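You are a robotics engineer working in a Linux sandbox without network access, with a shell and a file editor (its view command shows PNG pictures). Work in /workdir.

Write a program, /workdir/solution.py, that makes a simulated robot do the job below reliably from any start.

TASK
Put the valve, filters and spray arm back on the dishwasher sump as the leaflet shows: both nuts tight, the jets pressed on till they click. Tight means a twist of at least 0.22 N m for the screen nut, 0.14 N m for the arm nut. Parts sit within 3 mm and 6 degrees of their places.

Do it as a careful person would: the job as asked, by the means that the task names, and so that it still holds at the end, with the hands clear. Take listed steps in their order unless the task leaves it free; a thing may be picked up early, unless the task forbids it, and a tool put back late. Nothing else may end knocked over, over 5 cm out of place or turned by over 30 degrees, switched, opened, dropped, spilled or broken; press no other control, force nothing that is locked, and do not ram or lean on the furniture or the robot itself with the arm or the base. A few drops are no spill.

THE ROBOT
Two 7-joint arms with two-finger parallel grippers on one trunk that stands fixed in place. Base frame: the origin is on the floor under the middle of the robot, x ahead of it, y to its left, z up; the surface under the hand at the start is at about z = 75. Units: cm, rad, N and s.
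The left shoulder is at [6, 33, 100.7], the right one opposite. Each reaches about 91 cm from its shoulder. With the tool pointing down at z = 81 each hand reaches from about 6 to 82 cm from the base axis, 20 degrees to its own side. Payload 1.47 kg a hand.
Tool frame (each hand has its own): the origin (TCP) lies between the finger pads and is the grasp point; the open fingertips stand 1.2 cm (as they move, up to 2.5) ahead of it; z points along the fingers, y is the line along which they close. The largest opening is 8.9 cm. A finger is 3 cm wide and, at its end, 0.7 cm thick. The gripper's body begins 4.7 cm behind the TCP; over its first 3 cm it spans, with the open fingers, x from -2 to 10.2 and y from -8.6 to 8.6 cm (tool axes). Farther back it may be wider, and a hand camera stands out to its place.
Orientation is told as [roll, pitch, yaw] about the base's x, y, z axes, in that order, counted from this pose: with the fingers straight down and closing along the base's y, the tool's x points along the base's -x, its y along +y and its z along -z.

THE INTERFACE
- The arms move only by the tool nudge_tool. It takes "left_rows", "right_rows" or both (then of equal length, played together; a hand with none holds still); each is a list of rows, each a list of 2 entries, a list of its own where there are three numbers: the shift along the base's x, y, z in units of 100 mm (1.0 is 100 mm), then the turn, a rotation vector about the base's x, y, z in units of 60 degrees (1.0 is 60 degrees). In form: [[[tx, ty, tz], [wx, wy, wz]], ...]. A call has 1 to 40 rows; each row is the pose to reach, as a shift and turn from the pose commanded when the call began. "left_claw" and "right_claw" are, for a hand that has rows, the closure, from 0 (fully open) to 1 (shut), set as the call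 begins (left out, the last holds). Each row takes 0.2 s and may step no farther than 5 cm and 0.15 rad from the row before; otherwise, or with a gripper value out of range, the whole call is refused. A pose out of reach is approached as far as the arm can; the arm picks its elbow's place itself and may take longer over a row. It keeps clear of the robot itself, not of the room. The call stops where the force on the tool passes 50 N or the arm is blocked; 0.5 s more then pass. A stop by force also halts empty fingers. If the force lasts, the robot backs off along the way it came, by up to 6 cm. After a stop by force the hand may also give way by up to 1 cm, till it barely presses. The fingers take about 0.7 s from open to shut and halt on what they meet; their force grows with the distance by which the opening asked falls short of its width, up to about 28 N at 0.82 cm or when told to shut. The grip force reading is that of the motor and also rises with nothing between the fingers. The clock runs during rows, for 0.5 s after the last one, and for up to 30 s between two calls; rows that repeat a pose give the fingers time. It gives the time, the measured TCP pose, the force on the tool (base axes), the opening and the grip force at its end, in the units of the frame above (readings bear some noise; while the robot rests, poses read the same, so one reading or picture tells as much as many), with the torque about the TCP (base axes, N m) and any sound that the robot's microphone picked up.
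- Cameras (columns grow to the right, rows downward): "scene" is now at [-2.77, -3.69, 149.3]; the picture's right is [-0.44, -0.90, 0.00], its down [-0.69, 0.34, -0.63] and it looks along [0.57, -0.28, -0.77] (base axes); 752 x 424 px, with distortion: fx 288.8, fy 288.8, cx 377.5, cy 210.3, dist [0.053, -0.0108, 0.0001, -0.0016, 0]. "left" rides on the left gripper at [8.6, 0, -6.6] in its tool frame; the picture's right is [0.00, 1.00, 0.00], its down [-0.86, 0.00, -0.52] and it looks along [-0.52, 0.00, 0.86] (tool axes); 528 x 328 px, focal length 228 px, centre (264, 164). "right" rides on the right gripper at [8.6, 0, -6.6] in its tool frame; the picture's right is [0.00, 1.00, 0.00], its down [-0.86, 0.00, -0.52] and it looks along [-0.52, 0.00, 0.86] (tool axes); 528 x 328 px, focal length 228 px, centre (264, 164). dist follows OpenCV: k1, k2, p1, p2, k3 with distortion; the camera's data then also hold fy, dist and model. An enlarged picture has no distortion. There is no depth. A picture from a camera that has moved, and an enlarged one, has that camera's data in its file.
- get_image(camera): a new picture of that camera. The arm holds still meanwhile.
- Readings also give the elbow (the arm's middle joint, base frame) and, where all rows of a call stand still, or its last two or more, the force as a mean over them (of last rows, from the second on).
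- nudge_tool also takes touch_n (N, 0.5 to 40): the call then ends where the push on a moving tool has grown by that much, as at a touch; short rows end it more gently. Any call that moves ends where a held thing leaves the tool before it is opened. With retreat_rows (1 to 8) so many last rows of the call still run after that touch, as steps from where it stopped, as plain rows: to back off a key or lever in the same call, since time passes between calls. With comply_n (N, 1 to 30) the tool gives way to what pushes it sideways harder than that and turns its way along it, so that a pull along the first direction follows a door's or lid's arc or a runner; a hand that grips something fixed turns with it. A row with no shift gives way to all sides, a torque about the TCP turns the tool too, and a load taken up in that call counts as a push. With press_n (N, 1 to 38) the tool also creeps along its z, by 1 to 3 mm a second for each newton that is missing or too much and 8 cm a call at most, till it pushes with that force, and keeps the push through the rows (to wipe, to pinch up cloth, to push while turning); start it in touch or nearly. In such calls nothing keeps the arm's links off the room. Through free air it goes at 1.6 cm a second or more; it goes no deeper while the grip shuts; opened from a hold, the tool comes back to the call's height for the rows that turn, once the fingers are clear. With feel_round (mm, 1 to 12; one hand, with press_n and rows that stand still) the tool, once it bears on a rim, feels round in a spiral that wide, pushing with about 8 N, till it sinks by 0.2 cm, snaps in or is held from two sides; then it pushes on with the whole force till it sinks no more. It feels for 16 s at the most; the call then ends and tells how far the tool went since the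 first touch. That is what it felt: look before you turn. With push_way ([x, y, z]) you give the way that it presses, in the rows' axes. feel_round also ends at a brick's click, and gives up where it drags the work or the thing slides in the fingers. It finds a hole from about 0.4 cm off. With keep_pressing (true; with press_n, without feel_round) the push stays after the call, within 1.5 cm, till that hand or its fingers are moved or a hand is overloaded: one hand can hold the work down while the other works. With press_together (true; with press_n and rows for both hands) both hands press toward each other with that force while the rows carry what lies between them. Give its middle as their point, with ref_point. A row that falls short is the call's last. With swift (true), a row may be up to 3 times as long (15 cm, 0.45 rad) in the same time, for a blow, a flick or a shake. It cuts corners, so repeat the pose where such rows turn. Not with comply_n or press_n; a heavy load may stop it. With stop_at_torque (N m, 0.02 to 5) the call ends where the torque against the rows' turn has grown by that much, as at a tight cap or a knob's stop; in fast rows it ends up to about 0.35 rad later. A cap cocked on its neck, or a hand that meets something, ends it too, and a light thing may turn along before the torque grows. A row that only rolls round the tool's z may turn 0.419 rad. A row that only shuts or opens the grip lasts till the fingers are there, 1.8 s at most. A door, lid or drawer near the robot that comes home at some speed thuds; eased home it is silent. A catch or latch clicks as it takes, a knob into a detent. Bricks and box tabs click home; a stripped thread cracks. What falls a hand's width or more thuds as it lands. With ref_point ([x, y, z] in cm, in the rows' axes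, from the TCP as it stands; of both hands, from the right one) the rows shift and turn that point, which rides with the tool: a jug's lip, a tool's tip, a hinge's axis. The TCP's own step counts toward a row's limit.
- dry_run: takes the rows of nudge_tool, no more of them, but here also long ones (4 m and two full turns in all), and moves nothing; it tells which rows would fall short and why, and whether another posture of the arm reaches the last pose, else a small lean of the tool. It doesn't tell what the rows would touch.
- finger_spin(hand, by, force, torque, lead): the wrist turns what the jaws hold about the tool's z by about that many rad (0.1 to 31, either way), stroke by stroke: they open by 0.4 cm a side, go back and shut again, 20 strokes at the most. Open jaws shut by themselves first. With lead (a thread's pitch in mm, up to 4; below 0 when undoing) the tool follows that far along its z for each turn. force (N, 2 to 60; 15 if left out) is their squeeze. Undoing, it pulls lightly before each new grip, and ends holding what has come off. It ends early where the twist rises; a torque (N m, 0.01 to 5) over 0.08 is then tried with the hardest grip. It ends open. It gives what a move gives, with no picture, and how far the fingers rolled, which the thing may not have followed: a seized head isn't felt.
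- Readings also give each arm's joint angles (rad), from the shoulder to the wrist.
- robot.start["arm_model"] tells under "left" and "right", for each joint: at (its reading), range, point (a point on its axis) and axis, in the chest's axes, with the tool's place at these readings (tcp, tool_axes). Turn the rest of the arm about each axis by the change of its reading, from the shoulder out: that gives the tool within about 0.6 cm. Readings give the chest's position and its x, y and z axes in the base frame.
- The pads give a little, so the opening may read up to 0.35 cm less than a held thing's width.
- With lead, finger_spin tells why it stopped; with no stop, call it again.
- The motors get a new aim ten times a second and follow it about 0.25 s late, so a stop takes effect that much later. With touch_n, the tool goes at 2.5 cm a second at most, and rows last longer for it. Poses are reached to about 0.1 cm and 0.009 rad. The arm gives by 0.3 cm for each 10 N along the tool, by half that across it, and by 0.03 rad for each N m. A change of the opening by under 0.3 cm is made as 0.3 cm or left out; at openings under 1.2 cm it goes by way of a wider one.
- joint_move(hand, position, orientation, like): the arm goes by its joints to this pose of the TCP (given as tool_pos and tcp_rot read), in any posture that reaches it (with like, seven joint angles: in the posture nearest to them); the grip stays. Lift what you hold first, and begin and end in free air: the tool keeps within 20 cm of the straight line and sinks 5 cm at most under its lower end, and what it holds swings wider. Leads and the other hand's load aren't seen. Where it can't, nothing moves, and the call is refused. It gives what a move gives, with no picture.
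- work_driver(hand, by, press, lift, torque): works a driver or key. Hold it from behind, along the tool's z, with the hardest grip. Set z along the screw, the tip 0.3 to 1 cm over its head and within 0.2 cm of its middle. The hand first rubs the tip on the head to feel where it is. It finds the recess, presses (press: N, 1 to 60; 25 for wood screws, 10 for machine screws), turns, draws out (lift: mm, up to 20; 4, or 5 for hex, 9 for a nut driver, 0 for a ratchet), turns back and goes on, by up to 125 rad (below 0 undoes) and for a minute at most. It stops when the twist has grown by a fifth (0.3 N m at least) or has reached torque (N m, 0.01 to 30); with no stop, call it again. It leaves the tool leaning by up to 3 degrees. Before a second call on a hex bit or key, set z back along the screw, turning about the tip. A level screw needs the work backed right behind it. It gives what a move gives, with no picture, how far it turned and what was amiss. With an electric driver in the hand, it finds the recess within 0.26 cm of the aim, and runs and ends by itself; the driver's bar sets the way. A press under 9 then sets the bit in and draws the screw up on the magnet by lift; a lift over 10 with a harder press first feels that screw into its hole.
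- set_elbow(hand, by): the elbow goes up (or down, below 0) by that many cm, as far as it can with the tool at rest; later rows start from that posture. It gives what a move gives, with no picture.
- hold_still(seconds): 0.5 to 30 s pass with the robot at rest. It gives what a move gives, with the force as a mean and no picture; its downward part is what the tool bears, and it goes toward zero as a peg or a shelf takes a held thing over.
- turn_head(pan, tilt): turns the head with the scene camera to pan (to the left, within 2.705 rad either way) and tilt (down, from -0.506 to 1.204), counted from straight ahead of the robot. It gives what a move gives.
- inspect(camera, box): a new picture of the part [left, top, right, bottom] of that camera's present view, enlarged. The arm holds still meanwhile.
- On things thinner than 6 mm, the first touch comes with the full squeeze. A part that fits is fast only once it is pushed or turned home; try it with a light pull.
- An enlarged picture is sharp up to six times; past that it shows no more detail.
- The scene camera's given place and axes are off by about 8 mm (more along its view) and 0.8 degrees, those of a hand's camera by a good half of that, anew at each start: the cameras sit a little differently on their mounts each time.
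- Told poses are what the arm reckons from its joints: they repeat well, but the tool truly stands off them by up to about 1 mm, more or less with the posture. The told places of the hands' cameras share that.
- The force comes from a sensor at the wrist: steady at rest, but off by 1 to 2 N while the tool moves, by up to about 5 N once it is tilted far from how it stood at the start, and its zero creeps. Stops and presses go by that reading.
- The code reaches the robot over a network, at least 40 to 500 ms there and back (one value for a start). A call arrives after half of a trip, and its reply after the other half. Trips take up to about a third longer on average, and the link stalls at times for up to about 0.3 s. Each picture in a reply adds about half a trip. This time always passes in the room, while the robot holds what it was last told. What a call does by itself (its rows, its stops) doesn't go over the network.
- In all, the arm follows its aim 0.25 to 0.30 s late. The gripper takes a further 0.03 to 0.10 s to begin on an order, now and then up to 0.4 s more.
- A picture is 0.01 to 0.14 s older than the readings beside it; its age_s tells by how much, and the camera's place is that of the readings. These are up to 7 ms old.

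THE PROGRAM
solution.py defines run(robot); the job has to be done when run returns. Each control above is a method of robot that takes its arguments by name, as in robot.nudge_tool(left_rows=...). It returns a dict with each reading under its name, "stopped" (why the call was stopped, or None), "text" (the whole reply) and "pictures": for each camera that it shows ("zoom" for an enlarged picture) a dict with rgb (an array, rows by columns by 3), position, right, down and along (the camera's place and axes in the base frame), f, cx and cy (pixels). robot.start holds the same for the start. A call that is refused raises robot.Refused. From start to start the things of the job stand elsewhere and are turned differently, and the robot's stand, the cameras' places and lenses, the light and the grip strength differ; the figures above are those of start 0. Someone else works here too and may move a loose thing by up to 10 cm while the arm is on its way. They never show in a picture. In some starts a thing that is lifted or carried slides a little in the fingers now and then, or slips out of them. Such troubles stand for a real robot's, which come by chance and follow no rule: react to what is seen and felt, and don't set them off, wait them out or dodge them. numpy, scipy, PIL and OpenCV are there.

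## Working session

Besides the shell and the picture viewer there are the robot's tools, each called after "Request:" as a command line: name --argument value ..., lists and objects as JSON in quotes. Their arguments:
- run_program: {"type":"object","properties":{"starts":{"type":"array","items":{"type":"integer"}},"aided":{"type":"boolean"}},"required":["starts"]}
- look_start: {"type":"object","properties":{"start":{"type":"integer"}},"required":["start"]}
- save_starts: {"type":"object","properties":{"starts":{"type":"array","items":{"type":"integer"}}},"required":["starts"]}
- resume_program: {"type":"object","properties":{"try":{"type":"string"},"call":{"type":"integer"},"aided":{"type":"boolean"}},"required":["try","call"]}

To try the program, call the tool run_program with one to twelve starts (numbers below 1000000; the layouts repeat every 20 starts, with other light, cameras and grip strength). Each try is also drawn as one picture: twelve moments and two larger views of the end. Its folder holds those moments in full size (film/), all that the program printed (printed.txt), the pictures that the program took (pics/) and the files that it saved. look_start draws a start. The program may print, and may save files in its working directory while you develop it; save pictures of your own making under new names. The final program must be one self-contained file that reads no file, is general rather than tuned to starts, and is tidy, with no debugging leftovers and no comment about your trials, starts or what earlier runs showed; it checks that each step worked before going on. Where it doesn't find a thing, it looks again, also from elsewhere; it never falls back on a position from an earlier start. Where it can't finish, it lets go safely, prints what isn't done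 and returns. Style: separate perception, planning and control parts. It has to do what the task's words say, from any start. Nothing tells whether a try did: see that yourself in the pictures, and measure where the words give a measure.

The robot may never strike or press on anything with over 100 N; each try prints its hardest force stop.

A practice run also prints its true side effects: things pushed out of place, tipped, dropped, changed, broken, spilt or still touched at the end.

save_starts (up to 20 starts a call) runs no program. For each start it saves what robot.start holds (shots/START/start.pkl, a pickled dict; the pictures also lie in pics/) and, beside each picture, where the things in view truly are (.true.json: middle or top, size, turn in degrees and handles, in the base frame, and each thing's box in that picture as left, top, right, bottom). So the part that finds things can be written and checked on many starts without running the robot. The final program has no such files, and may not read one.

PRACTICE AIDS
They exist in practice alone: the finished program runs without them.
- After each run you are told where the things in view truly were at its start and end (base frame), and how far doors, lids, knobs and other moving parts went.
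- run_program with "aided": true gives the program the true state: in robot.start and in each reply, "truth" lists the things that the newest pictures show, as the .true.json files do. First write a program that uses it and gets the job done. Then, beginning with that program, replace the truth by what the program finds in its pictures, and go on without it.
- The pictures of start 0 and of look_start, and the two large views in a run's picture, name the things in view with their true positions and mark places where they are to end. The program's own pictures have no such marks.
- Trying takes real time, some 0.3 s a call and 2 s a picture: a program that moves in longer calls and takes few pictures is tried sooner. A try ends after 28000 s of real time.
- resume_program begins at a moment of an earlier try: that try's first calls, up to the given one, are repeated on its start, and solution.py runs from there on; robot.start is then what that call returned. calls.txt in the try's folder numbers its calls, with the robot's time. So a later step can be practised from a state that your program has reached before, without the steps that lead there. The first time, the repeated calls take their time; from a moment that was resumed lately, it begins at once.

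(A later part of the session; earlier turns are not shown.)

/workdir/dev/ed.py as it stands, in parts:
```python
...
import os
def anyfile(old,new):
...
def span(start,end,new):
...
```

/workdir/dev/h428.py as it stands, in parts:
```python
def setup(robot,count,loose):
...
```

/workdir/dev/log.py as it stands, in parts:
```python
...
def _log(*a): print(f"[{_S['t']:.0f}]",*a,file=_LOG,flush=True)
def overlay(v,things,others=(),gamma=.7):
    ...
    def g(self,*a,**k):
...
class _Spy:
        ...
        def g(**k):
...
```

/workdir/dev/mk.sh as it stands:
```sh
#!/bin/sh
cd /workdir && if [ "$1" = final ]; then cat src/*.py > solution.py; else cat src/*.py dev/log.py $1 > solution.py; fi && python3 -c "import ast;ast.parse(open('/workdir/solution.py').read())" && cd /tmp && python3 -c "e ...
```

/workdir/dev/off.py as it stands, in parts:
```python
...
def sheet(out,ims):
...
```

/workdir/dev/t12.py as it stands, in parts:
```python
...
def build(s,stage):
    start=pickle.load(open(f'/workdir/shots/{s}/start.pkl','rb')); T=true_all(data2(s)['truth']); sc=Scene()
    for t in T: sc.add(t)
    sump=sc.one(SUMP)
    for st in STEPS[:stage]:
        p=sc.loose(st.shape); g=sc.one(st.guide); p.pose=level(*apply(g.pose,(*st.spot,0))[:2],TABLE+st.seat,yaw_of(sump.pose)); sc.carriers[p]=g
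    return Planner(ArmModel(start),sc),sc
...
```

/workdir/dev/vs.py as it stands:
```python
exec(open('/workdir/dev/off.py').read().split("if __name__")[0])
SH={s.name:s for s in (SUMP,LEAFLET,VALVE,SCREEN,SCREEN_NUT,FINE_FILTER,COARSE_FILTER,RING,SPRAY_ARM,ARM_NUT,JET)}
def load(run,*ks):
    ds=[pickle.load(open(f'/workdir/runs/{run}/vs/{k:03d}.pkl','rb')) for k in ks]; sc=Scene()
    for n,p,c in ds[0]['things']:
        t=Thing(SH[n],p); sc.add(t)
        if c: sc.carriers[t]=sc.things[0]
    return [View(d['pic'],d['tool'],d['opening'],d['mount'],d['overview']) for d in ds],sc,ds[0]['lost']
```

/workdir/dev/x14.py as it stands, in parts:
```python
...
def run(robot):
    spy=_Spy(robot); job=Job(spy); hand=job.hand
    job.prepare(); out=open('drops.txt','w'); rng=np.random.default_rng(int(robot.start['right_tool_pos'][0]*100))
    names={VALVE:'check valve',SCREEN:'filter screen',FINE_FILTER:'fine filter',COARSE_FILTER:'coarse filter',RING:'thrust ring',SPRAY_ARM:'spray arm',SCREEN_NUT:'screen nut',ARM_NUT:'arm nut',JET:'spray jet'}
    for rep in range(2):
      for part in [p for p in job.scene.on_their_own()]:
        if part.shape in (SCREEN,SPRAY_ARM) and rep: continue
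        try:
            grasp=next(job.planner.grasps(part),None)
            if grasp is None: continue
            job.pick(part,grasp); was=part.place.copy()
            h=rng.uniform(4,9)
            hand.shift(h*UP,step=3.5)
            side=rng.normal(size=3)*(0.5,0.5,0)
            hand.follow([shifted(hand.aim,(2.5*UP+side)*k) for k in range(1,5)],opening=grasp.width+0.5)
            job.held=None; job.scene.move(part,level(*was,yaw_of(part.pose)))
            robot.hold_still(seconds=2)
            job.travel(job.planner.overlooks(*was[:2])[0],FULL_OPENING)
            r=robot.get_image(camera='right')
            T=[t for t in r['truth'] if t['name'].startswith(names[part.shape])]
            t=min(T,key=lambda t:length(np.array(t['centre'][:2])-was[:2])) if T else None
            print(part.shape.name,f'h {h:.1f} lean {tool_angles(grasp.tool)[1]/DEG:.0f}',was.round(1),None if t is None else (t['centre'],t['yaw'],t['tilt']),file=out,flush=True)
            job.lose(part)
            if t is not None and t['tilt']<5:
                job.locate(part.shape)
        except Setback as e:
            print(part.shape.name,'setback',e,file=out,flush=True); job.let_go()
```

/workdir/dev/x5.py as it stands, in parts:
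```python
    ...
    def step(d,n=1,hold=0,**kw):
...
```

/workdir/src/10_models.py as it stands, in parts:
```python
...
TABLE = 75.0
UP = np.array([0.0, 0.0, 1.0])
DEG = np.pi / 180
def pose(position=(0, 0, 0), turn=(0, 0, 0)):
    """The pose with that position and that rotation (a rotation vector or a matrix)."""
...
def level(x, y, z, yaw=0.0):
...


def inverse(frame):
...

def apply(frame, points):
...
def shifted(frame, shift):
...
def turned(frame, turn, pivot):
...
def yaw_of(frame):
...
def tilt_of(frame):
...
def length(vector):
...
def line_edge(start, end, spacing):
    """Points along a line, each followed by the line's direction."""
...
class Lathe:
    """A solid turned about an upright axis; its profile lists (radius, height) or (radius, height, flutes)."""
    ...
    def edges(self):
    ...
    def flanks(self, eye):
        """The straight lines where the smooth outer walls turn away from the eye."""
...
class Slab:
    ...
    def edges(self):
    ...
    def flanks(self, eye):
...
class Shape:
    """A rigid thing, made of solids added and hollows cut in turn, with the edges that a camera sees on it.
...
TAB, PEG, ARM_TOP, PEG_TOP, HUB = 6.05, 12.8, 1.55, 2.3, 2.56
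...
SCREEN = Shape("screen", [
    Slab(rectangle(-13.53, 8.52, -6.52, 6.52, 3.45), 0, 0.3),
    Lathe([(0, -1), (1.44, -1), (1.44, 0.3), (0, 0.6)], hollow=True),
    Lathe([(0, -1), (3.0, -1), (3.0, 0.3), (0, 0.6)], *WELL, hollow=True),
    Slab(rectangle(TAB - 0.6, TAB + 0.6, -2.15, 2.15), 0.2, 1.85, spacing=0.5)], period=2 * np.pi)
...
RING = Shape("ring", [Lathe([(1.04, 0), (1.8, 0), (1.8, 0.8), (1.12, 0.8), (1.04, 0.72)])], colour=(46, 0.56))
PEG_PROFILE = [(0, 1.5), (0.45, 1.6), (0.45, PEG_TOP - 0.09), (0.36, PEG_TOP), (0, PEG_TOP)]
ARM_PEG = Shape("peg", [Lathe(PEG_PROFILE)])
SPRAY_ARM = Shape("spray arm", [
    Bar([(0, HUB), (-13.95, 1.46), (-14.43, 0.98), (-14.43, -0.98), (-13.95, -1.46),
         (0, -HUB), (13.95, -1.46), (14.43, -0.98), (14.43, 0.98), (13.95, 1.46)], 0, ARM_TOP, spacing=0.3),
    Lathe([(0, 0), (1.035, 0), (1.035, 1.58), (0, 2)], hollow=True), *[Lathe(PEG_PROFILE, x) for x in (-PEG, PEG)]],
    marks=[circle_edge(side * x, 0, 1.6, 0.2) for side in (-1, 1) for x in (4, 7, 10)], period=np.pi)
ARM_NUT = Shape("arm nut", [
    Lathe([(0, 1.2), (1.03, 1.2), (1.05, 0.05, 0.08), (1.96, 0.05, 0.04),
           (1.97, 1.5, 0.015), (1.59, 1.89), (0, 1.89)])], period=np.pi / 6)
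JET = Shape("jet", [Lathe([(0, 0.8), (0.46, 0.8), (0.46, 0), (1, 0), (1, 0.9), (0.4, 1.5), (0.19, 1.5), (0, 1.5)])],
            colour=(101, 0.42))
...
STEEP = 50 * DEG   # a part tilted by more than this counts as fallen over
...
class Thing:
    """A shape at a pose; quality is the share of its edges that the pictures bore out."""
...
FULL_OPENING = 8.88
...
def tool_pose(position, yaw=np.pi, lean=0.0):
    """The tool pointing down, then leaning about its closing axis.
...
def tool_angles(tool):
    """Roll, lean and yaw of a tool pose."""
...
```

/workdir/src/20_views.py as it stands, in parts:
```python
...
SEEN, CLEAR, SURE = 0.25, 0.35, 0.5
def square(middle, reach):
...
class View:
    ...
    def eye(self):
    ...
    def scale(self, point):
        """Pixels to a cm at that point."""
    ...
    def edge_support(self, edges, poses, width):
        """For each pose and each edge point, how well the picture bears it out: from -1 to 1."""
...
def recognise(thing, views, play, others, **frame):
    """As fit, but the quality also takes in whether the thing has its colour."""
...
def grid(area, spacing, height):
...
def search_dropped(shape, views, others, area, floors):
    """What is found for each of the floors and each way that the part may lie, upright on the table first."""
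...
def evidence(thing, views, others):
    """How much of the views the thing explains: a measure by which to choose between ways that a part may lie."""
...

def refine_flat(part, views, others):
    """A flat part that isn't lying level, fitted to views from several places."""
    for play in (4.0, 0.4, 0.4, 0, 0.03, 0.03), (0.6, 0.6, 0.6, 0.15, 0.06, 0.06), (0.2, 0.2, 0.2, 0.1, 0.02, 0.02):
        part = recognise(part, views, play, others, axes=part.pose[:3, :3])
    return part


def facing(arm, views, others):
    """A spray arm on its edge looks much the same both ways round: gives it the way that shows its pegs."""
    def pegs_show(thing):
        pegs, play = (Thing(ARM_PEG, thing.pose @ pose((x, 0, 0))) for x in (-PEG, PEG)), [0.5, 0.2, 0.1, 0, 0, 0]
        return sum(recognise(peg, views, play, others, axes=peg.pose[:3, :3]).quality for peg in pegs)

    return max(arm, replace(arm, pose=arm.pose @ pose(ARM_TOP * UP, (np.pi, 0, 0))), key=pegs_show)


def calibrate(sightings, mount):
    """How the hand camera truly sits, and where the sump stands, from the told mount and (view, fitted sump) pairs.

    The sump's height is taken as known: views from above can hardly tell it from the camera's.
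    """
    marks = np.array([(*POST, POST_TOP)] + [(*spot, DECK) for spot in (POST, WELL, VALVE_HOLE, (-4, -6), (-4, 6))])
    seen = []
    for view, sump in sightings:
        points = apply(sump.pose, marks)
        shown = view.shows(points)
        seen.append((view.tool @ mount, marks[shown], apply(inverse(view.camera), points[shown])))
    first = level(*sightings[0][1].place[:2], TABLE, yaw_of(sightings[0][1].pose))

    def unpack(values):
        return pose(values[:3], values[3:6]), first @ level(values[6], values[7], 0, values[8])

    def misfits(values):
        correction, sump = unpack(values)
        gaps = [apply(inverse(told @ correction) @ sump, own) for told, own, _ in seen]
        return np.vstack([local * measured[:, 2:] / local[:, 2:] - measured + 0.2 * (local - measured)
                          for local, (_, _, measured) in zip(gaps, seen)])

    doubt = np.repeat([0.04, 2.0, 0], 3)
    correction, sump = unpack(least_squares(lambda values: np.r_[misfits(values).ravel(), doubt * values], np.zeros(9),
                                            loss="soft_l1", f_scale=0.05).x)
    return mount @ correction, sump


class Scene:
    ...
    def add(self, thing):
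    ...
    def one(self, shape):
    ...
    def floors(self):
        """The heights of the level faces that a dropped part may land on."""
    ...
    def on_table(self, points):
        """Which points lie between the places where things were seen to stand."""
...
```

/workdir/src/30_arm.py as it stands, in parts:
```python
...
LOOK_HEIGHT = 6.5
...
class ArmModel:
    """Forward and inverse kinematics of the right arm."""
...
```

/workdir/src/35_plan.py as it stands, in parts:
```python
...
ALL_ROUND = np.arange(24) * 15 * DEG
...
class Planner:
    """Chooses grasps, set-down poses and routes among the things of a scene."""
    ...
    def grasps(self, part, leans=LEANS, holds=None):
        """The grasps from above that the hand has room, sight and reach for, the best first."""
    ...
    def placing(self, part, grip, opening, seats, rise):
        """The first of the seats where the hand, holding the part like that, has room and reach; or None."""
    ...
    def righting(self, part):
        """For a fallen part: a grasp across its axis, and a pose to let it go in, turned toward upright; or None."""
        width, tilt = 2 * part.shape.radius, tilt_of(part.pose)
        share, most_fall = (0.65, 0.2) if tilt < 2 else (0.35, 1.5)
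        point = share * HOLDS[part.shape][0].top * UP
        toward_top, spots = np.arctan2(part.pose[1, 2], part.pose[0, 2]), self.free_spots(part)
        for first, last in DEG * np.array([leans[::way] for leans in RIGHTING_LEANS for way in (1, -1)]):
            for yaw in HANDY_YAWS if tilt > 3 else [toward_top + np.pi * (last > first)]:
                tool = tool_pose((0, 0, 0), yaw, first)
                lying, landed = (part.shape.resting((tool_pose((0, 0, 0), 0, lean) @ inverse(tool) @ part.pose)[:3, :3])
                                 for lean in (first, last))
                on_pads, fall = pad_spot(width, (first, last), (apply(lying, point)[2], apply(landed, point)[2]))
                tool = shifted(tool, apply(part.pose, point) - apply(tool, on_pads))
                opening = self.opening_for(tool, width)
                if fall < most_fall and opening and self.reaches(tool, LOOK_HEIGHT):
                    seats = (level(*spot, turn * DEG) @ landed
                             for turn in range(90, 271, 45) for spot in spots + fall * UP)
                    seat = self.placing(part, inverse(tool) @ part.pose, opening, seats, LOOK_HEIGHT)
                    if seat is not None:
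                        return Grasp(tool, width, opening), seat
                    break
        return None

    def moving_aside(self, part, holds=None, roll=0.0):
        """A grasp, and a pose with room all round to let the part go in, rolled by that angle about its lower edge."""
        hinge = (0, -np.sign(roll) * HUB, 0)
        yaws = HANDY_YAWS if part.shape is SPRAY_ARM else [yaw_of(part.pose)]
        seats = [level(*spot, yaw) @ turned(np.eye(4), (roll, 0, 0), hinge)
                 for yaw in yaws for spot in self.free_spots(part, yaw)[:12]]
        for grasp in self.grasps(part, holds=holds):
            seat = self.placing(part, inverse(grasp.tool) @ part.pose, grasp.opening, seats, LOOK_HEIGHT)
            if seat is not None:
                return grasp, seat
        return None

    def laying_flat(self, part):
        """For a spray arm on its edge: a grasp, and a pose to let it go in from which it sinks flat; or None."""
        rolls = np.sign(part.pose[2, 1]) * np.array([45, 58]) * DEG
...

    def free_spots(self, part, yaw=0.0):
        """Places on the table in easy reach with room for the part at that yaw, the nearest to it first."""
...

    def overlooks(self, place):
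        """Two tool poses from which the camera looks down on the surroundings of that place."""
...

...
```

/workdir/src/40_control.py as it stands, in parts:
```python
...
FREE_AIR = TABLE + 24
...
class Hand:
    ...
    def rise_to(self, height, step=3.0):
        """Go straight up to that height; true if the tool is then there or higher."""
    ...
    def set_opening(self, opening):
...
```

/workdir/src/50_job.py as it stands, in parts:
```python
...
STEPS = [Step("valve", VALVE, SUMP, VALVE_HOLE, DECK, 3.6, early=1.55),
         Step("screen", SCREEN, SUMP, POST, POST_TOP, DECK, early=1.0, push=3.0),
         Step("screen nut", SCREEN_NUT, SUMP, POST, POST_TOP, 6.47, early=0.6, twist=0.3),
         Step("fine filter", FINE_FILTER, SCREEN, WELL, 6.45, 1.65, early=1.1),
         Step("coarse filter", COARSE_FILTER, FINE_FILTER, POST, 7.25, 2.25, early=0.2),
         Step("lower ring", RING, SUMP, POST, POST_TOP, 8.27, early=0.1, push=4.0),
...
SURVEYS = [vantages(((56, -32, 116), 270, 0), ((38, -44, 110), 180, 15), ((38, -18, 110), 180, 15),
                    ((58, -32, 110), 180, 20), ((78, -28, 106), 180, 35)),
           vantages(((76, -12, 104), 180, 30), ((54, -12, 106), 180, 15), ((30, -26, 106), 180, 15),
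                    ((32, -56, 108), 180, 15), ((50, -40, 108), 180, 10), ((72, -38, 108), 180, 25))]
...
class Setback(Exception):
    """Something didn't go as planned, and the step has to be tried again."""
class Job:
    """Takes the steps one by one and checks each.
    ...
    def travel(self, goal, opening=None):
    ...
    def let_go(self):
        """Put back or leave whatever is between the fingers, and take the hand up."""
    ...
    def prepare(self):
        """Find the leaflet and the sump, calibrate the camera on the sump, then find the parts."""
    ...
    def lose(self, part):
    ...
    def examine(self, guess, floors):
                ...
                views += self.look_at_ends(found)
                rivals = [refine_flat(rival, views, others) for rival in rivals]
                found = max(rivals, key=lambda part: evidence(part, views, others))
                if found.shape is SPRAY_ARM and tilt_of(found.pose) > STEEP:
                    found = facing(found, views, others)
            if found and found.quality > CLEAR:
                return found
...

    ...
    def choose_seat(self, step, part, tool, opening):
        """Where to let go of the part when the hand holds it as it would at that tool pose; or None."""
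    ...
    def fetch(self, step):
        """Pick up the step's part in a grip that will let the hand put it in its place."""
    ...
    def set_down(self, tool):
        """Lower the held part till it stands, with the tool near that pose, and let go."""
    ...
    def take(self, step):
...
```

```bash
cd /workdir && cat > /tmp/e5.py <<'EOF'
exec(open('/workdir/dev/ed.py').read())
span('def facing(','def calibrate(','''def facing(arm, views):
    """A spray arm on its edge looks much the same both ways round: gives it the way that shows its pegs' flanks."""
    def pegs_show(thing):
        poses, total = np.array([thing.pose @ pose((x, 0, 0)) for x in np.linspace(-0.6, 0.6, 31)]), 0
        for view in views:
            for peg in ARM_PEGS:
                if flanks := peg.flanks(apply(inverse(thing.pose), view.eye)):
                    total += view.edge_support(np.vstack(flanks), poses, 0.05 * view.scale(thing.middle)).mean(1).max()
        return total

    return max(arm, replace(arm, pose=arm.pose @ pose(ARM_TOP * UP, (np.pi, 0, 0))), key=pegs_show)


''')
span('PEG_PROFILE = [','SPRAY_ARM = Shape(','''ARM_PEGS = [Lathe([(0, 1.5), (0.45, 1.6), (0.45, PEG_TOP - 0.09), (0.36, PEG_TOP), (0, PEG_TOP)], x)
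            for x in (-PEG, PEG)]
''')
anyfile('*[Lathe(PEG_PROFILE, x) for x in (-PEG, PEG)]]','*ARM_PEGS]')
anyfile('facing(found, views, others)','facing(found, views)')
span('    def moving_aside(','    def laying_flat','''    def moving_aside(self, part, holds=None, roll=0.0):
        """A grasp, and a pose with room all round to let the part go in, rolled by that angle about its lower edge."""
        tipped = turned(np.eye(4), (roll, 0, 0), (0, -np.sign(roll) * HUB, 0))
        seats = self.free_places(part, yaw_of(part.pose) + (ALL_ROUND[::2] if part.shape is SPRAY_ARM else np.zeros(1)))
        for grasp in self.grasps(part, holds=holds):
            grip = inverse(grasp.tool) @ part.pose
            if (seat := self.placing(part, grip, grasp.opening, seats[:30] @ tipped, LOOK_HEIGHT)) is not None:
                return grasp, seat
        return None

''')
span('    def free_spots(','    def overlooks','''    def free_places(self, part, yaws):
        """Level poses on the table in easy reach that have room for the part, the roomiest and nearest first."""
        spots = grid((32, 72, -50, -10), 3.0, TABLE).reshape(-1, 3)
        places = np.array([level(*spot, yaw) for yaw in yaws for spot in spots[self.scene.on_table(spots)]])
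        rim = part.shape.edges[::5, :3] * (1, 1, 0) + 0.5 * UP
        gaps = self.gaps(np.vstack([apply(place, rim) for place in places]), [part], table=False)
        gaps = gaps.reshape(len(places), -1).min(1)
        order = np.argsort(np.linalg.norm(places[:, :3, 3] - part.place, axis=1) - 30 * gaps, kind="stable")
        return places[order[gaps[order] > 1]]

''')
anyfile('''        toward_top, spots = np.arctan2(part.pose[1, 2], part.pose[0, 2]), self.free_spots(part)
''','''        toward_top, spots = np.arctan2(part.pose[1, 2], part.pose[0, 2]), self.free_places(part, [0.0])[:, :3, 3]
''')
EOF
python3 /tmp/e5.py && cat > dev/o3.py <<'EOF'
exec(open('/workdir/dev/vs.py').read())
vs,sc,lost=load('054_start428',3,4,5)
z=np.array([-.033,1,0]); x=np.array([1,.033,.08]); x/=length(x); z/=length(z)
arm=Thing(SPRAY_ARM,pose((61.55,-20.72,77.5),np.column_stack([x,np.cross(z,x),z])))
_m=max
def max(*a,**k):
    if 'key' in k and len(a)==2: print('pegs',[k['key'](x) for x in a])
    return _m(*a,**k)
f=facing(arm,vs); print(f.pose); max=_m
for p in (39.8,-26),(88.5,-33.3),(35.2,-51.2),(25.7,-16.6),(60.7,-16.6): sc.standing_places.append(np.array(p))
sc.add(f); P=Planner(ArmModel(s0),sc); t=time.time(); g,seat=P.laying_flat(f); print(time.time()-t,g.tool[:3,3],tool_angles(g.tool)/DEG,g.width,g.opening); print(seat); T=seat@inverse(f.pose)@g.tool; print(T[:3,3],tool_angles(T)/DEG)
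EOF
python3 dev/o3.py; cat > dev/drop.py <<'EOF'
_hover=Job.hover; _DROPS={}
def hover(self,step,gap):
    todo=_DROPS.get(step.shape)
    if todo:
        off,rise=todo.pop(0); seat=self.choose_seat(step,self.held,self.hand.pose,self.grasp.opening)
        self.travel(level(*(seat[:2,3]+off[:2]),TABLE+step.mouth+rise,yaw_of(seat)+off[2]*DEG)@inverse(self.grip))
        _log('DROP',step.name,off,rise); self.hand.set_opening(self.grasp.opening+1)
        part,self.held=self.held,None; self.lose(part); self.hand.rise_to(FREE_AIR); raise Setback('test drop')
    return _hover(self,step,gap)
Job.hover=hover
def drill(job,step,tries):
    for k in range(tries):
        try: job.take(step); _log('TAKEN'); return
        except Setback as e: print(e); job.let_go()
EOF
cat > dev/y1.py <<'EOF'
def run(robot):
    job=setup(robot,6,[(RING,37.6,-18.5),(ARM_NUT,28.8,-32.1),(JET,36.2,-34.2),(JET,36.8,-42.3),(None,39.8,-26),(None,88.5,-33.3),(None,35.2,-51.2),(None,25.7,-16.6),(None,60.7,-16.6)])
    job.lost[SPRAY_ARM]=np.array([62,-22,88.])
    job.hand.set_opening(FULL_OPENING)
    _DROPS[SPRAY_ARM]=[((0,4.0,0),2.5),((0.5,1.3,5),4.5)]
    drill(job,STEPS[6],3)
EOF
cat dev/h428.py dev/drop.py dev/y1.py > /tmp/x.py; dev/mk.sh /tmp/x.py
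```

```text
pegs [np.float32(-0.22336507), np.float32(0.8364389)]
[[  1.    -0.08   0.03  61.5 ]
 [  0.03  -0.    -1.   -19.17]
 [  0.08   1.     0.    77.5 ]
 [  0.     0.     0.     1.  ]]
10.450324296951294 [ 71.42 -19.62  81.25] [   0.     -3.43 -178.11] 1.55 2.45
[[  0.47  -0.62   0.62  47.66]
 [  0.88   0.33  -0.33 -17.35]
 [  0.     0.71   0.71  76.81]
 [  0.     0.     0.     1.  ]]
[51.1  -7.67 79.44] [  45.28   -5.65 -123.79]
ok
```

Request:
resume_program --try "053_start428" --call 281 --aided true

```text
start 428: the program ran to its end; ended at 965 s after 103 calls; force stops 0; side effects: none; picture: runs/055_start428/film.png
truly, at the start (base frame, cm): check valve middle [39.8, -26.0, 76.3], turned -10.0 degrees; filter screen middle [88.5, -33.3, 75.9], turned 35.0 degrees; fine filter middle [35.2, -51.2, 77.8], turned 75.0 degrees; coarse filter middle [43.6, -35.7, 78.0], turned 110.0 degrees; thrust ring middle [25.7, -16.6, 75.4], turned 99.0 degrees; spray arm middle [60.7, -16.6, 76.1], turned 176.0 degrees; thrust ring middle [37.6, -18.5, 75.4], turned -108.0 degrees; screen nut middle [30.7, -23.4, 75.9], turned 180.0 degrees; arm nut middle [28.8, -32.1, 76.0], turned -167.0 degrees; spray jet middle [36.2, -34.2, 75.7], turned -97.0 degrees; spray jet middle [36.8, -42.3, 75.7], turned 49.0 degrees
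truly, at the end (base frame, cm): filter screen middle [62.0, -30.0, 82.1], turned 180.0 degrees; fine filter middle [55.9, -30.0, 79.4], turned 60.0 degrees; coarse filter middle [55.9, -30.0, 80.2], turned 180.0 degrees; thrust ring middle [64.5, -30.1, 83.7], turned 105.0 degrees; spray arm middle [64.7, -26.0, 83.2], turned 1.0 degrees; thrust ring middle [37.6, -18.5, 75.4], turned -108.0 degrees; screen nut middle [64.5, -30.0, 82.4], turned 173.0 degrees; arm nut middle [28.8, -32.1, 76.0], turned -167.0 degrees; spray jet middle [36.2, -34.2, 75.7], turned -97.0 degrees; spray jet middle [36.8, -42.3, 75.7], turned 49.0 degrees; dishwasher sump middle [62.0, -32.1, 81.4], turned 180.0 degrees; dishwasher leaflet middle [63.1, -61.0, 88.3], turned 166.0 degrees
the fingers didn't get hold
the fingers didn't get hold
test drop
```

```bash
cd /workdir; grep -v -E "refine_flat|search spray arm None" runs/055_start428/log.txt | cut -c1-190
```

```text
[695]      __init__ [ 56.   -32.   115.95] F [-0.2  0.2  0.3] w 8.84 ['taken']
[695]         truth thrust ring [ 37.6 -18.5  75.4] -108.0 0
[695]         truth spray jet [ 36.8 -42.3  75.7] 49.0 0
[697] take spray arm
[697] check_seat spray arm
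[703]   view 1 survey
[707]   view 2 survey
[707]   search spray arm 0.47 [ 61.76 -20.99  77.55] tilt 90
[707] examine spray arm
[722]   view 3 examine
[722]   search spray arm 0.51 [ 65.1  -20.64  77.55] tilt 90
[722]   search spray arm 0.51 [ 60.16 -19.27  77.55] tilt 90
[722]   search spray arm 0.37 [ 57.84 -20.71  84.  ] tilt 90
[722]   search spray arm 0.34 [ 58.02 -20.7   84.  ] tilt 90
[722]   propped spray arm 0.60 [ 59.18 -19.67  76.73] x [-0.97 -0.03 -0.23] z [-0.04  1.    0.03] 7s
[722] look_at_ends spray arm
[743]   view 4 look_at_ends
[748]   view 5 look_at_ends
[748]   EXAMINED 0.55 [ 64.47 -19.46  77.43] x [-1.   -0.03 -0.09] z [-0.03  1.    0.03] tilt 88
[748] carry spray arm
[748] pick spray arm
[775]   fit016 pick spray arm q 0.39 d [0.01 0.07 0.  ] at [ 64.52 -20.54  77.39] yaw -178.4 tilt 88.0
[784]   fit017 pick spray arm q 0.29 d [-0.06  0.03 -0.04] at [ 64.46 -20.51  77.35] yaw -178.4 tilt 88.0
[784]         truth spray arm [ 61.6 -19.8  77.6] -178.0 91
[786] !! SETBACK the fingers didn't get hold
[791] take spray arm
[791] check_seat spray arm
[791] carry spray arm
[791] pick spray arm
[807]   fit018 pick spray arm q 0.43 d [-0.35  0.49  0.  ] at [ 64.17 -20.05  77.39] yaw -178.7 tilt 88.0
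[816]   fit019 pick spray arm q 0.27 d [-0.03  0.03 -0.02] at [ 64.13 -20.02  77.38] yaw -178.7 tilt 88.0
[816]         truth spray arm [ 61.6 -19.3  77.6] -179.0 91
[818] !! SETBACK the fingers didn't get hold
[823] take spray arm
[823] check_seat spray arm
[823] carry spray arm
[823] pick spray arm
[828]   fit020 pick spray arm q 0.57 d [0.17 0.48 0.  ] at [ 64.34 -19.58  77.39] yaw -179.4 tilt 88.0
[836]   fit021 pick spray arm q 0.58 d [-0.01  0.    0.06] at [ 64.33 -19.57  77.45] yaw -179.4 tilt 88.0
[838]      close_on -> None [ 65.02 -18.95  81.12] [  -2.    5. -180.] F [-0.1 -0.1  0.1] w 1.6
[840]   fit022 grip spray arm q 0.64 d [-0.05  0.04  0.18] at [ 64.29 -19.53  77.58] yaw -179.7 tilt 88.0
[840] set_down
[840]         truth spray arm [ 60.8 -20.8  92. ] -71.0 117
[848]      through [ 60.69 -17.02  95.13] F [-0.5  0.3 -1.4] w 1.6 []
[848]         truth spray arm [ 60.5 -20.9  92.9] -71.0 117
[850]      through [ 60.43 -17.13  96.01] F [-0.2  0.1 -1.7] w 1.6 []
[851]         truth spray arm [ 60.4 -20.8  93.2] -71.0 117
[852]      through [ 60.35 -17.04  96.41] F [-0.4  0.2 -2. ] w 1.6 []
[853]         truth spray arm [ 60.4 -20.9  93.5] -71.0 117
[855]      through [ 60.27 -17.08  96.68] F [-0.5  0.1 -1.8] w 1.6 []
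[856]      swing -> False [ 60.27 -17.1   96.69] [-27.   3. -71.] F [-0.6  0.1 -1.8] w 1.6
[856]         truth spray arm [ 61.8 -17.7  79.2] 1.0 134
[860]         truth spray arm [ 61.9 -17.8  77.2] 1.0 135
[864]      through [ 58.1  -15.86  79.73] F [-0.2  0.4  0. ] w 1.6 ['stopped in row 16 (right hand): TOUCH']
[864]      sink -> 0.47 [ 58.1  -15.86  79.73] [-45.   1.   0.] F [-0.2  0.4  0. ] w 1.6
[864]         truth spray arm [ 61.8 -17.6  76.9] 4.0 143
[866]         truth spray arm [ 61.7 -17.   76.1] 4.0 180
[877]   view 6 survey
[881]   view 7 survey
[881]   search spray arm 0.40 [ 61.57 -17.08  75.  ] tilt 0
[881] examine spray arm
[890]   view 8 examine
[890]   search spray arm 0.26 [ 61.58 -16.91  75.  ] tilt 0
[890]   propped spray arm 0.33 [ 55.83 -19.9   77.45] x [ 1.    0.   -0.04] z [-0.    0.99 -0.1 ] 7s
[890] look_at_ends spray arm
[908]   view 9 look_at_ends
[914]   view 10 look_at_ends
[914]   EXAMINED 0.40 [ 61.7  -16.99  76.77] x [1.   0.07 0.01] z [-0.   -0.03  1.  ] tilt 2
[914] drag_aside spray arm
[914] pick spray arm
[923]   fit029 pick spray arm q 0.44 d [0.05 0.01 0.  ] at [ 61.75 -16.94  75.62] yaw 4.4 tilt 2.0
[931]   fit030 pick spray arm q 0.30 d [ 0.05 -0.04 -0.03] at [ 61.8  -16.97  75.59] yaw 4.4 tilt 2.0
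[934]      close_on -> None [ 74.5  -16.07  78.59] [  -2.    0. -176.] F [-0.6  0.8  0.3] w 3.4
[935]   fit031 grip spray arm q 0.32 d [-0.03  0.02  0.06] at [ 61.72 -16.92  75.68] yaw 4.5 tilt 2.0
[935]         truth spray arm [ 61.6 -15.4  76.2] 5.0 179
[941] pick spray arm
[946]   fit032 pick spray arm q 0.45 d [ 0.02 -0.03  0.  ] at [ 61.59 -15.42  75.69] yaw 4.6 tilt 2.0
[954]   fit033 pick spray arm q 0.44 d [-0.06  0.03 -0.03] at [ 61.53 -15.39  75.67] yaw 4.6 tilt 2.0
[956]      close_on -> None [ 61.61 -15.51  78.48] [  -2.   -0. -175.] F [-0.4  0.6  0.1] w 5.2
[958]   fit034 grip spray arm q 0.49 d [-0.11  0.05 -0.09] at [ 61.48 -15.37  75.6 ] yaw 4.7 tilt 2.1
[958] put_in spray arm
[958]         truth spray arm [ 64.7 -26.   90.8] 0.0 178
[962] DROP spray arm (0, 4.0, 0) 2.5
[962]         truth spray arm [ 64.7 -26.   83.2] 1.0 149
[965] !! SETBACK test drop
```

```bash
cd /workdir && cat > /tmp/e6.py <<'EOF'
exec(open('/workdir/dev/ed.py').read())
span('def refine_flat(','def calibrate(','''def refine_flat(part, views, others, lengthwise):
    """A flat part that isn't lying level, fitted to views from several places."""
    for play in (lengthwise, 0.4, 0.4, 0, 0.03, 0.03), (0.4, 0.5, 0.5, 0.15, 0.04, 0.04), (0.2, 0.2, 0.2, 0.1, 0.02, 0.02):
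        part = recognise(part, views, play, others, axes=part.pose[:3, :3])
    return part


def find_pegs(rivals, views):
    """A spray arm on its edge looks much the same when slid along or turned round; only its pegs and ends tell.

    Gives that one of the rivals, slid and turned, for which the views show them best.
    """
    options = []
    for frame in [rival.pose @ turn for rival in rivals for turn in (np.eye(4), pose(ARM_TOP * UP, (np.pi, 0, 0)))]:
        poses = np.array([shifted(frame, way * frame[:3, 0] * (1, 1, 0)) for way in np.arange(-6, 6, 0.04)])
        scores = np.zeros(len(poses))
        for view in views:
            eye, top = apply(inverse(frame), view.eye), np.sign(frame[2, 1])
            for peg in ARM_PEGS:
                end = line_edge(*[(np.sign(peg.x) * 14.43, 0.98 * top, z) for z in (0.3, ARM_TOP - 0.3)], 0.2)
                edges = np.vstack([end, *peg.flanks(eye)])
                scores += view.edge_support(edges, poses, 0.1 * view.scale(frame[:3, 3])).mean(1)
        options.append((scores.max(), poses[scores.argmax()]))
    return Thing(SPRAY_ARM, max(options, key=lambda option: option[0])[1])


''')
span('''                rivals = [refine_flat(rival''','''            if found and found.quality > CLEAR:''','''                found = settle_flat(rivals, views, others)
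''')
anyfile('def calibrate(','''def settle_flat(rivals, views, others):
    """Of the ways that a flat part might lie, the one that the views bear out best."""
    refined = [refine_flat(rival, views, others, 3.0) for rival in rivals]
    best = max(refined, key=lambda part: evidence(part, views, others))
    if best.shape is SPRAY_ARM and tilt_of(best.pose) > STEEP:
        on_edge = [part for part in rivals + refined if tilt_of(part.pose) > STEEP]
        return refine_flat(find_pegs(on_edge, views), views, others, 0.2)
    return best


def calibrate(''')
EOF
python3 /tmp/e6.py && cat > dev/o4.py <<'EOF'
exec(open('/workdir/dev/vs.py').read())
run=sys.argv[1]; vs,sc,lost=load(run,3,4,5); t=time.time()
_m=max
def max(*a,**k):
    if 'key' in k and len(a)==1 and isinstance(a[0][0],tuple) and np.shape(a[0][0][1])==(4,4):
        for s,p in a[0]: print(f'  {s:.2f}',p[:3,3],p[:3,0],p[:3,2])
    return _m(*a,**k)
rivals=list(search_dropped(SPRAY_ARM,vs[:1],sc.things,square((61.76,-20),4),sc.floors())); print(time.time()-t)
f=settle_flat(rivals,vs,sc.things); print(run,f.quality,f.middle,f.pose[:3,0],f.pose[:3,2],time.time()-t)
sheet(f'pics/n5_{run[:3]}.png',[overlay(v,[f],sc.things) for v in vs])
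EOF
export OMP_NUM_THREADS=1; python3 dev/o4.py 054_start428 > /tmp/a.txt 2>&1 & python3 dev/o4.py 055_start428 > /tmp/b.txt 2>&1; wait; cat /tmp/a.txt /tmp/b.txt
```

```text
21.911762714385986
  0.02 [ 61.76 -20.79  77.55] [-1.   -0.04 -0.08] [-0.04  1.    0.  ]
  1.35 [ 61.66 -19.24  77.55] [-1.   -0.04 -0.08] [ 0.04 -1.   -0.  ]
  1.34 [ 61.65 -19.26  77.55] [1.   0.03 0.08] [ 0.03 -1.    0.  ]
  -0.01 [ 61.78 -20.8   77.55] [1.   0.03 0.08] [-0.03  1.   -0.  ]
  0.11 [ 63.09 -20.59  84.  ] [ 1.    0.03 -0.08] [ 0.03 -1.    0.  ]
  0.24 [ 65.12 -22.08  84.  ] [ 1.    0.03 -0.08] [-0.03  1.   -0.  ]
  0.05 [ 63.87 -20.53  84.  ] [1.   0.04 0.08] [ 0.04 -1.    0.  ]
  0.19 [ 60.98 -22.19  84.  ] [1.   0.04 0.08] [-0.04  1.   -0.  ]
  0.04 [ 58.32 -20.86  77.04] [-0.97 -0.03 -0.22] [-0.04  1.    0.03]
  0.29 [ 60.98 -19.22  77.09] [-0.97 -0.03 -0.22] [ 0.04 -1.   -0.03]
  0.15 [ 61.55 -20.72  77.49] [-1.   -0.03 -0.08] [-0.04  1.    0.03]
  1.05 [ 61.65 -19.17  77.54] [-1.   -0.03 -0.08] [ 0.04 -1.   -0.03]
  1.16 [ 61.69 -19.22  77.53] [1.   0.03 0.08] [ 0.03 -1.    0.01]
  0.01 [ 61.54 -20.78  77.54] [1.   0.03 0.08] [-0.03  1.   -0.01]
  0.11 [ 63.83 -20.59  83.82] [ 1.    0.03 -0.07] [ 0.03 -1.    0.04]
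  0.22 [ 64.91 -22.11  83.87] [ 1.    0.03 -0.07] [-0.03  1.   -0.04]
  0.06 [ 63.   -20.61  83.77] [1.   0.03 0.07] [ 0.03 -1.    0.03]
  0.10 [ 64.68 -22.1   83.82] [1.   0.03 0.07] [-0.03  1.   -0.03]
  -0.00 [ 57.32 -20.85  76.75] [-0.98 -0.03 -0.2 ] [-0.04  1.    0.03]
  0.41 [ 61.07 -19.18  76.8 ] [-0.98 -0.03 -0.2 ] [ 0.04 -1.   -0.03]
054_start428 0.49156507760160184 [ 61.53 -20.37  77.53] [-1.   -0.03 -0.08] [ 0.03 -1.    0.  ] 34.56586837768555
19.51718258857727
  0.38 [ 61.78 -20.76  77.55] [-1.   -0.03 -0.08] [-0.03  1.    0.  ]
  1.24 [ 61.69 -19.21  77.55] [-1.   -0.03 -0.08] [ 0.03 -1.   -0.  ]
  -0.15 [ 57.17 -22.54  77.55] [-1.   -0.02  0.08] [-0.03  1.    0.  ]
  0.01 [ 60.28 -20.91  77.55] [-1.   -0.02  0.08] [ 0.03 -1.   -0.  ]
  0.05 [ 63.21 -20.54  84.  ] [ 1.    0.03 -0.08] [ 0.03 -1.    0.  ]
  0.26 [ 62.57 -22.11  84.  ] [ 1.    0.03 -0.08] [-0.03  1.   -0.  ]
  0.06 [ 63.14 -20.51  84.  ] [1.   0.04 0.08] [ 0.04 -1.    0.  ]
  0.29 [ 61.08 -22.14  84.  ] [1.   0.04 0.08] [-0.04  1.   -0.  ]
  0.13 [ 61.74 -20.7   76.79] [1.   0.04 0.09] [-0.04  1.    0.04]
  0.61 [ 61.6  -19.15  76.85] [1.   0.04 0.09] [ 0.04 -1.   -0.04]
  0.40 [ 61.8  -20.71  77.41] [-1.   -0.03 -0.09] [-0.04  1.    0.04]
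  0.80 [ 61.7  -19.16  77.47] [-1.   -0.03 -0.09] [ 0.04 -1.   -0.04]
  -0.09 [ 57.19 -22.51  77.68] [-1.   -0.03  0.08] [-0.03  1.   -0.04]
  0.04 [ 60.29 -20.88  77.62] [-1.   -0.03  0.08] [ 0.03 -1.    0.04]
  0.05 [ 63.4  -20.58  83.67] [ 1.    0.02 -0.07] [ 0.03 -1.    0.03]
  0.12 [ 62.56 -22.15  83.72] [ 1.    0.02 -0.07] [-0.03  1.   -0.03]
  0.05 [ 63.21 -20.55  83.71] [1.   0.03 0.08] [ 0.02 -1.    0.04]
  0.26 [ 63.32 -22.1   83.78] [1.   0.03 0.08] [-0.02  1.   -0.04]
  0.33 [ 61.74 -20.69  77.06] [1.   0.03 0.09] [-0.03  1.    0.04]
  0.60 [ 61.65 -19.14  77.12] [1.   0.03 0.09] [ 0.03 -1.   -0.04]
055_start428 0.5154304042152315 [ 61.5  -20.39  77.37] [-1.   -0.03 -0.08] [ 0.03 -1.    0.01] 31.630951642990112
```

```bash
cd /workdir && python3 - <<'EOF'
import pickle
P=[pickle.load(open(f'/workdir/shots/{s}/start.pkl','rb'))['right_tool_pos'] for s in range(12)]
open('/workdir/dev/y2.py','w').write(f'_P=np.array({[list(map(float,p)) for p in P]})\n'+'''
def run(robot):
    k=int(np.linalg.norm(_P-robot.start['right_tool_pos'],axis=1).argmin()); job=Job(_Spy(robot)); job.prepare(); SURVEYS[:]=[]
    Job.turn_to=lambda *a: None
    S={0:[((17,0,0),-2),((3,1,5),3)],1:[((3,1,5),3),((19,2,25),-2)],2:[((8,3,20),2.5),((.9,.3,0),4.5)],3:[((.9,.3,0),4.5),((5,-1,45),2.5)],4:[((12,1,-30),2.5),((1.5,-1,0),4.5)]}
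    A={5:[((0,7.6,0),1),((.5,1.3,5),4.5)],6:[((.5,1.3,5),4.5),((-8,5,30),2)],7:[((-12,6,20),0),((0,3.5,0),3)],8:[((1,.8,0),4.5)],9:[((-3,5.5,-8),2.5)]}
    def drill(step,tries=4):
        for _ in range(tries):
            try: job.take(step); _log('TAKEN'); print(step.name,'taken'); return True
            except Setback as e:
                print(e); job.let_go()
                if 'to be seen' in str(e) or _S['t']>620: return
    if k in S: _DROPS[SCREEN]=S[k]; drill(STEPS[1])
    elif k in A:
        if k>=8: drill(STEPS[1])
        _DROPS[SPRAY_ARM]=A[k]; drill(replace(STEPS[6],seat=7.87))
    else:
        if not drill(replace(STEPS[6],seat=7.87)): return
        step=replace(STEPS[9],mouth=11.37-1.2,seat=10.7-1.2); job.fetch(step); arm=job.scene.one(SPRAY_ARM)
        spot=apply(arm.pose,(-7,0,1.6+(1.2 if k==10 else .2))); T=level(*spot,0)@inverse(job.grip)
        T=tool_pose(T[:3,3],np.pi,0); T=shifted(T,spot-(T@job.grip)[:3,3])
        if k==10: T=turned(T,(0,-55*DEG,0),spot+.6*UP)
        job.travel(T); _log('DROP jet'); job.hand.set_opening(3.6); part,job.held=job.held,None; job.lose(part); job.hand.rise_to(FREE_AIR)
        try: job.fetch(step); print('jet fetched'); job.set_down(shifted(job.grasp.tool,(0,0,0)))
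        except Setback as e: print(e); job.let_go()
    job.hand.rise_to(FREE_AIR)
''')
EOF
cat dev/drop.py dev/y2.py > /tmp/x.py; dev/mk.sh /tmp/x.py
```

```text
ok
```

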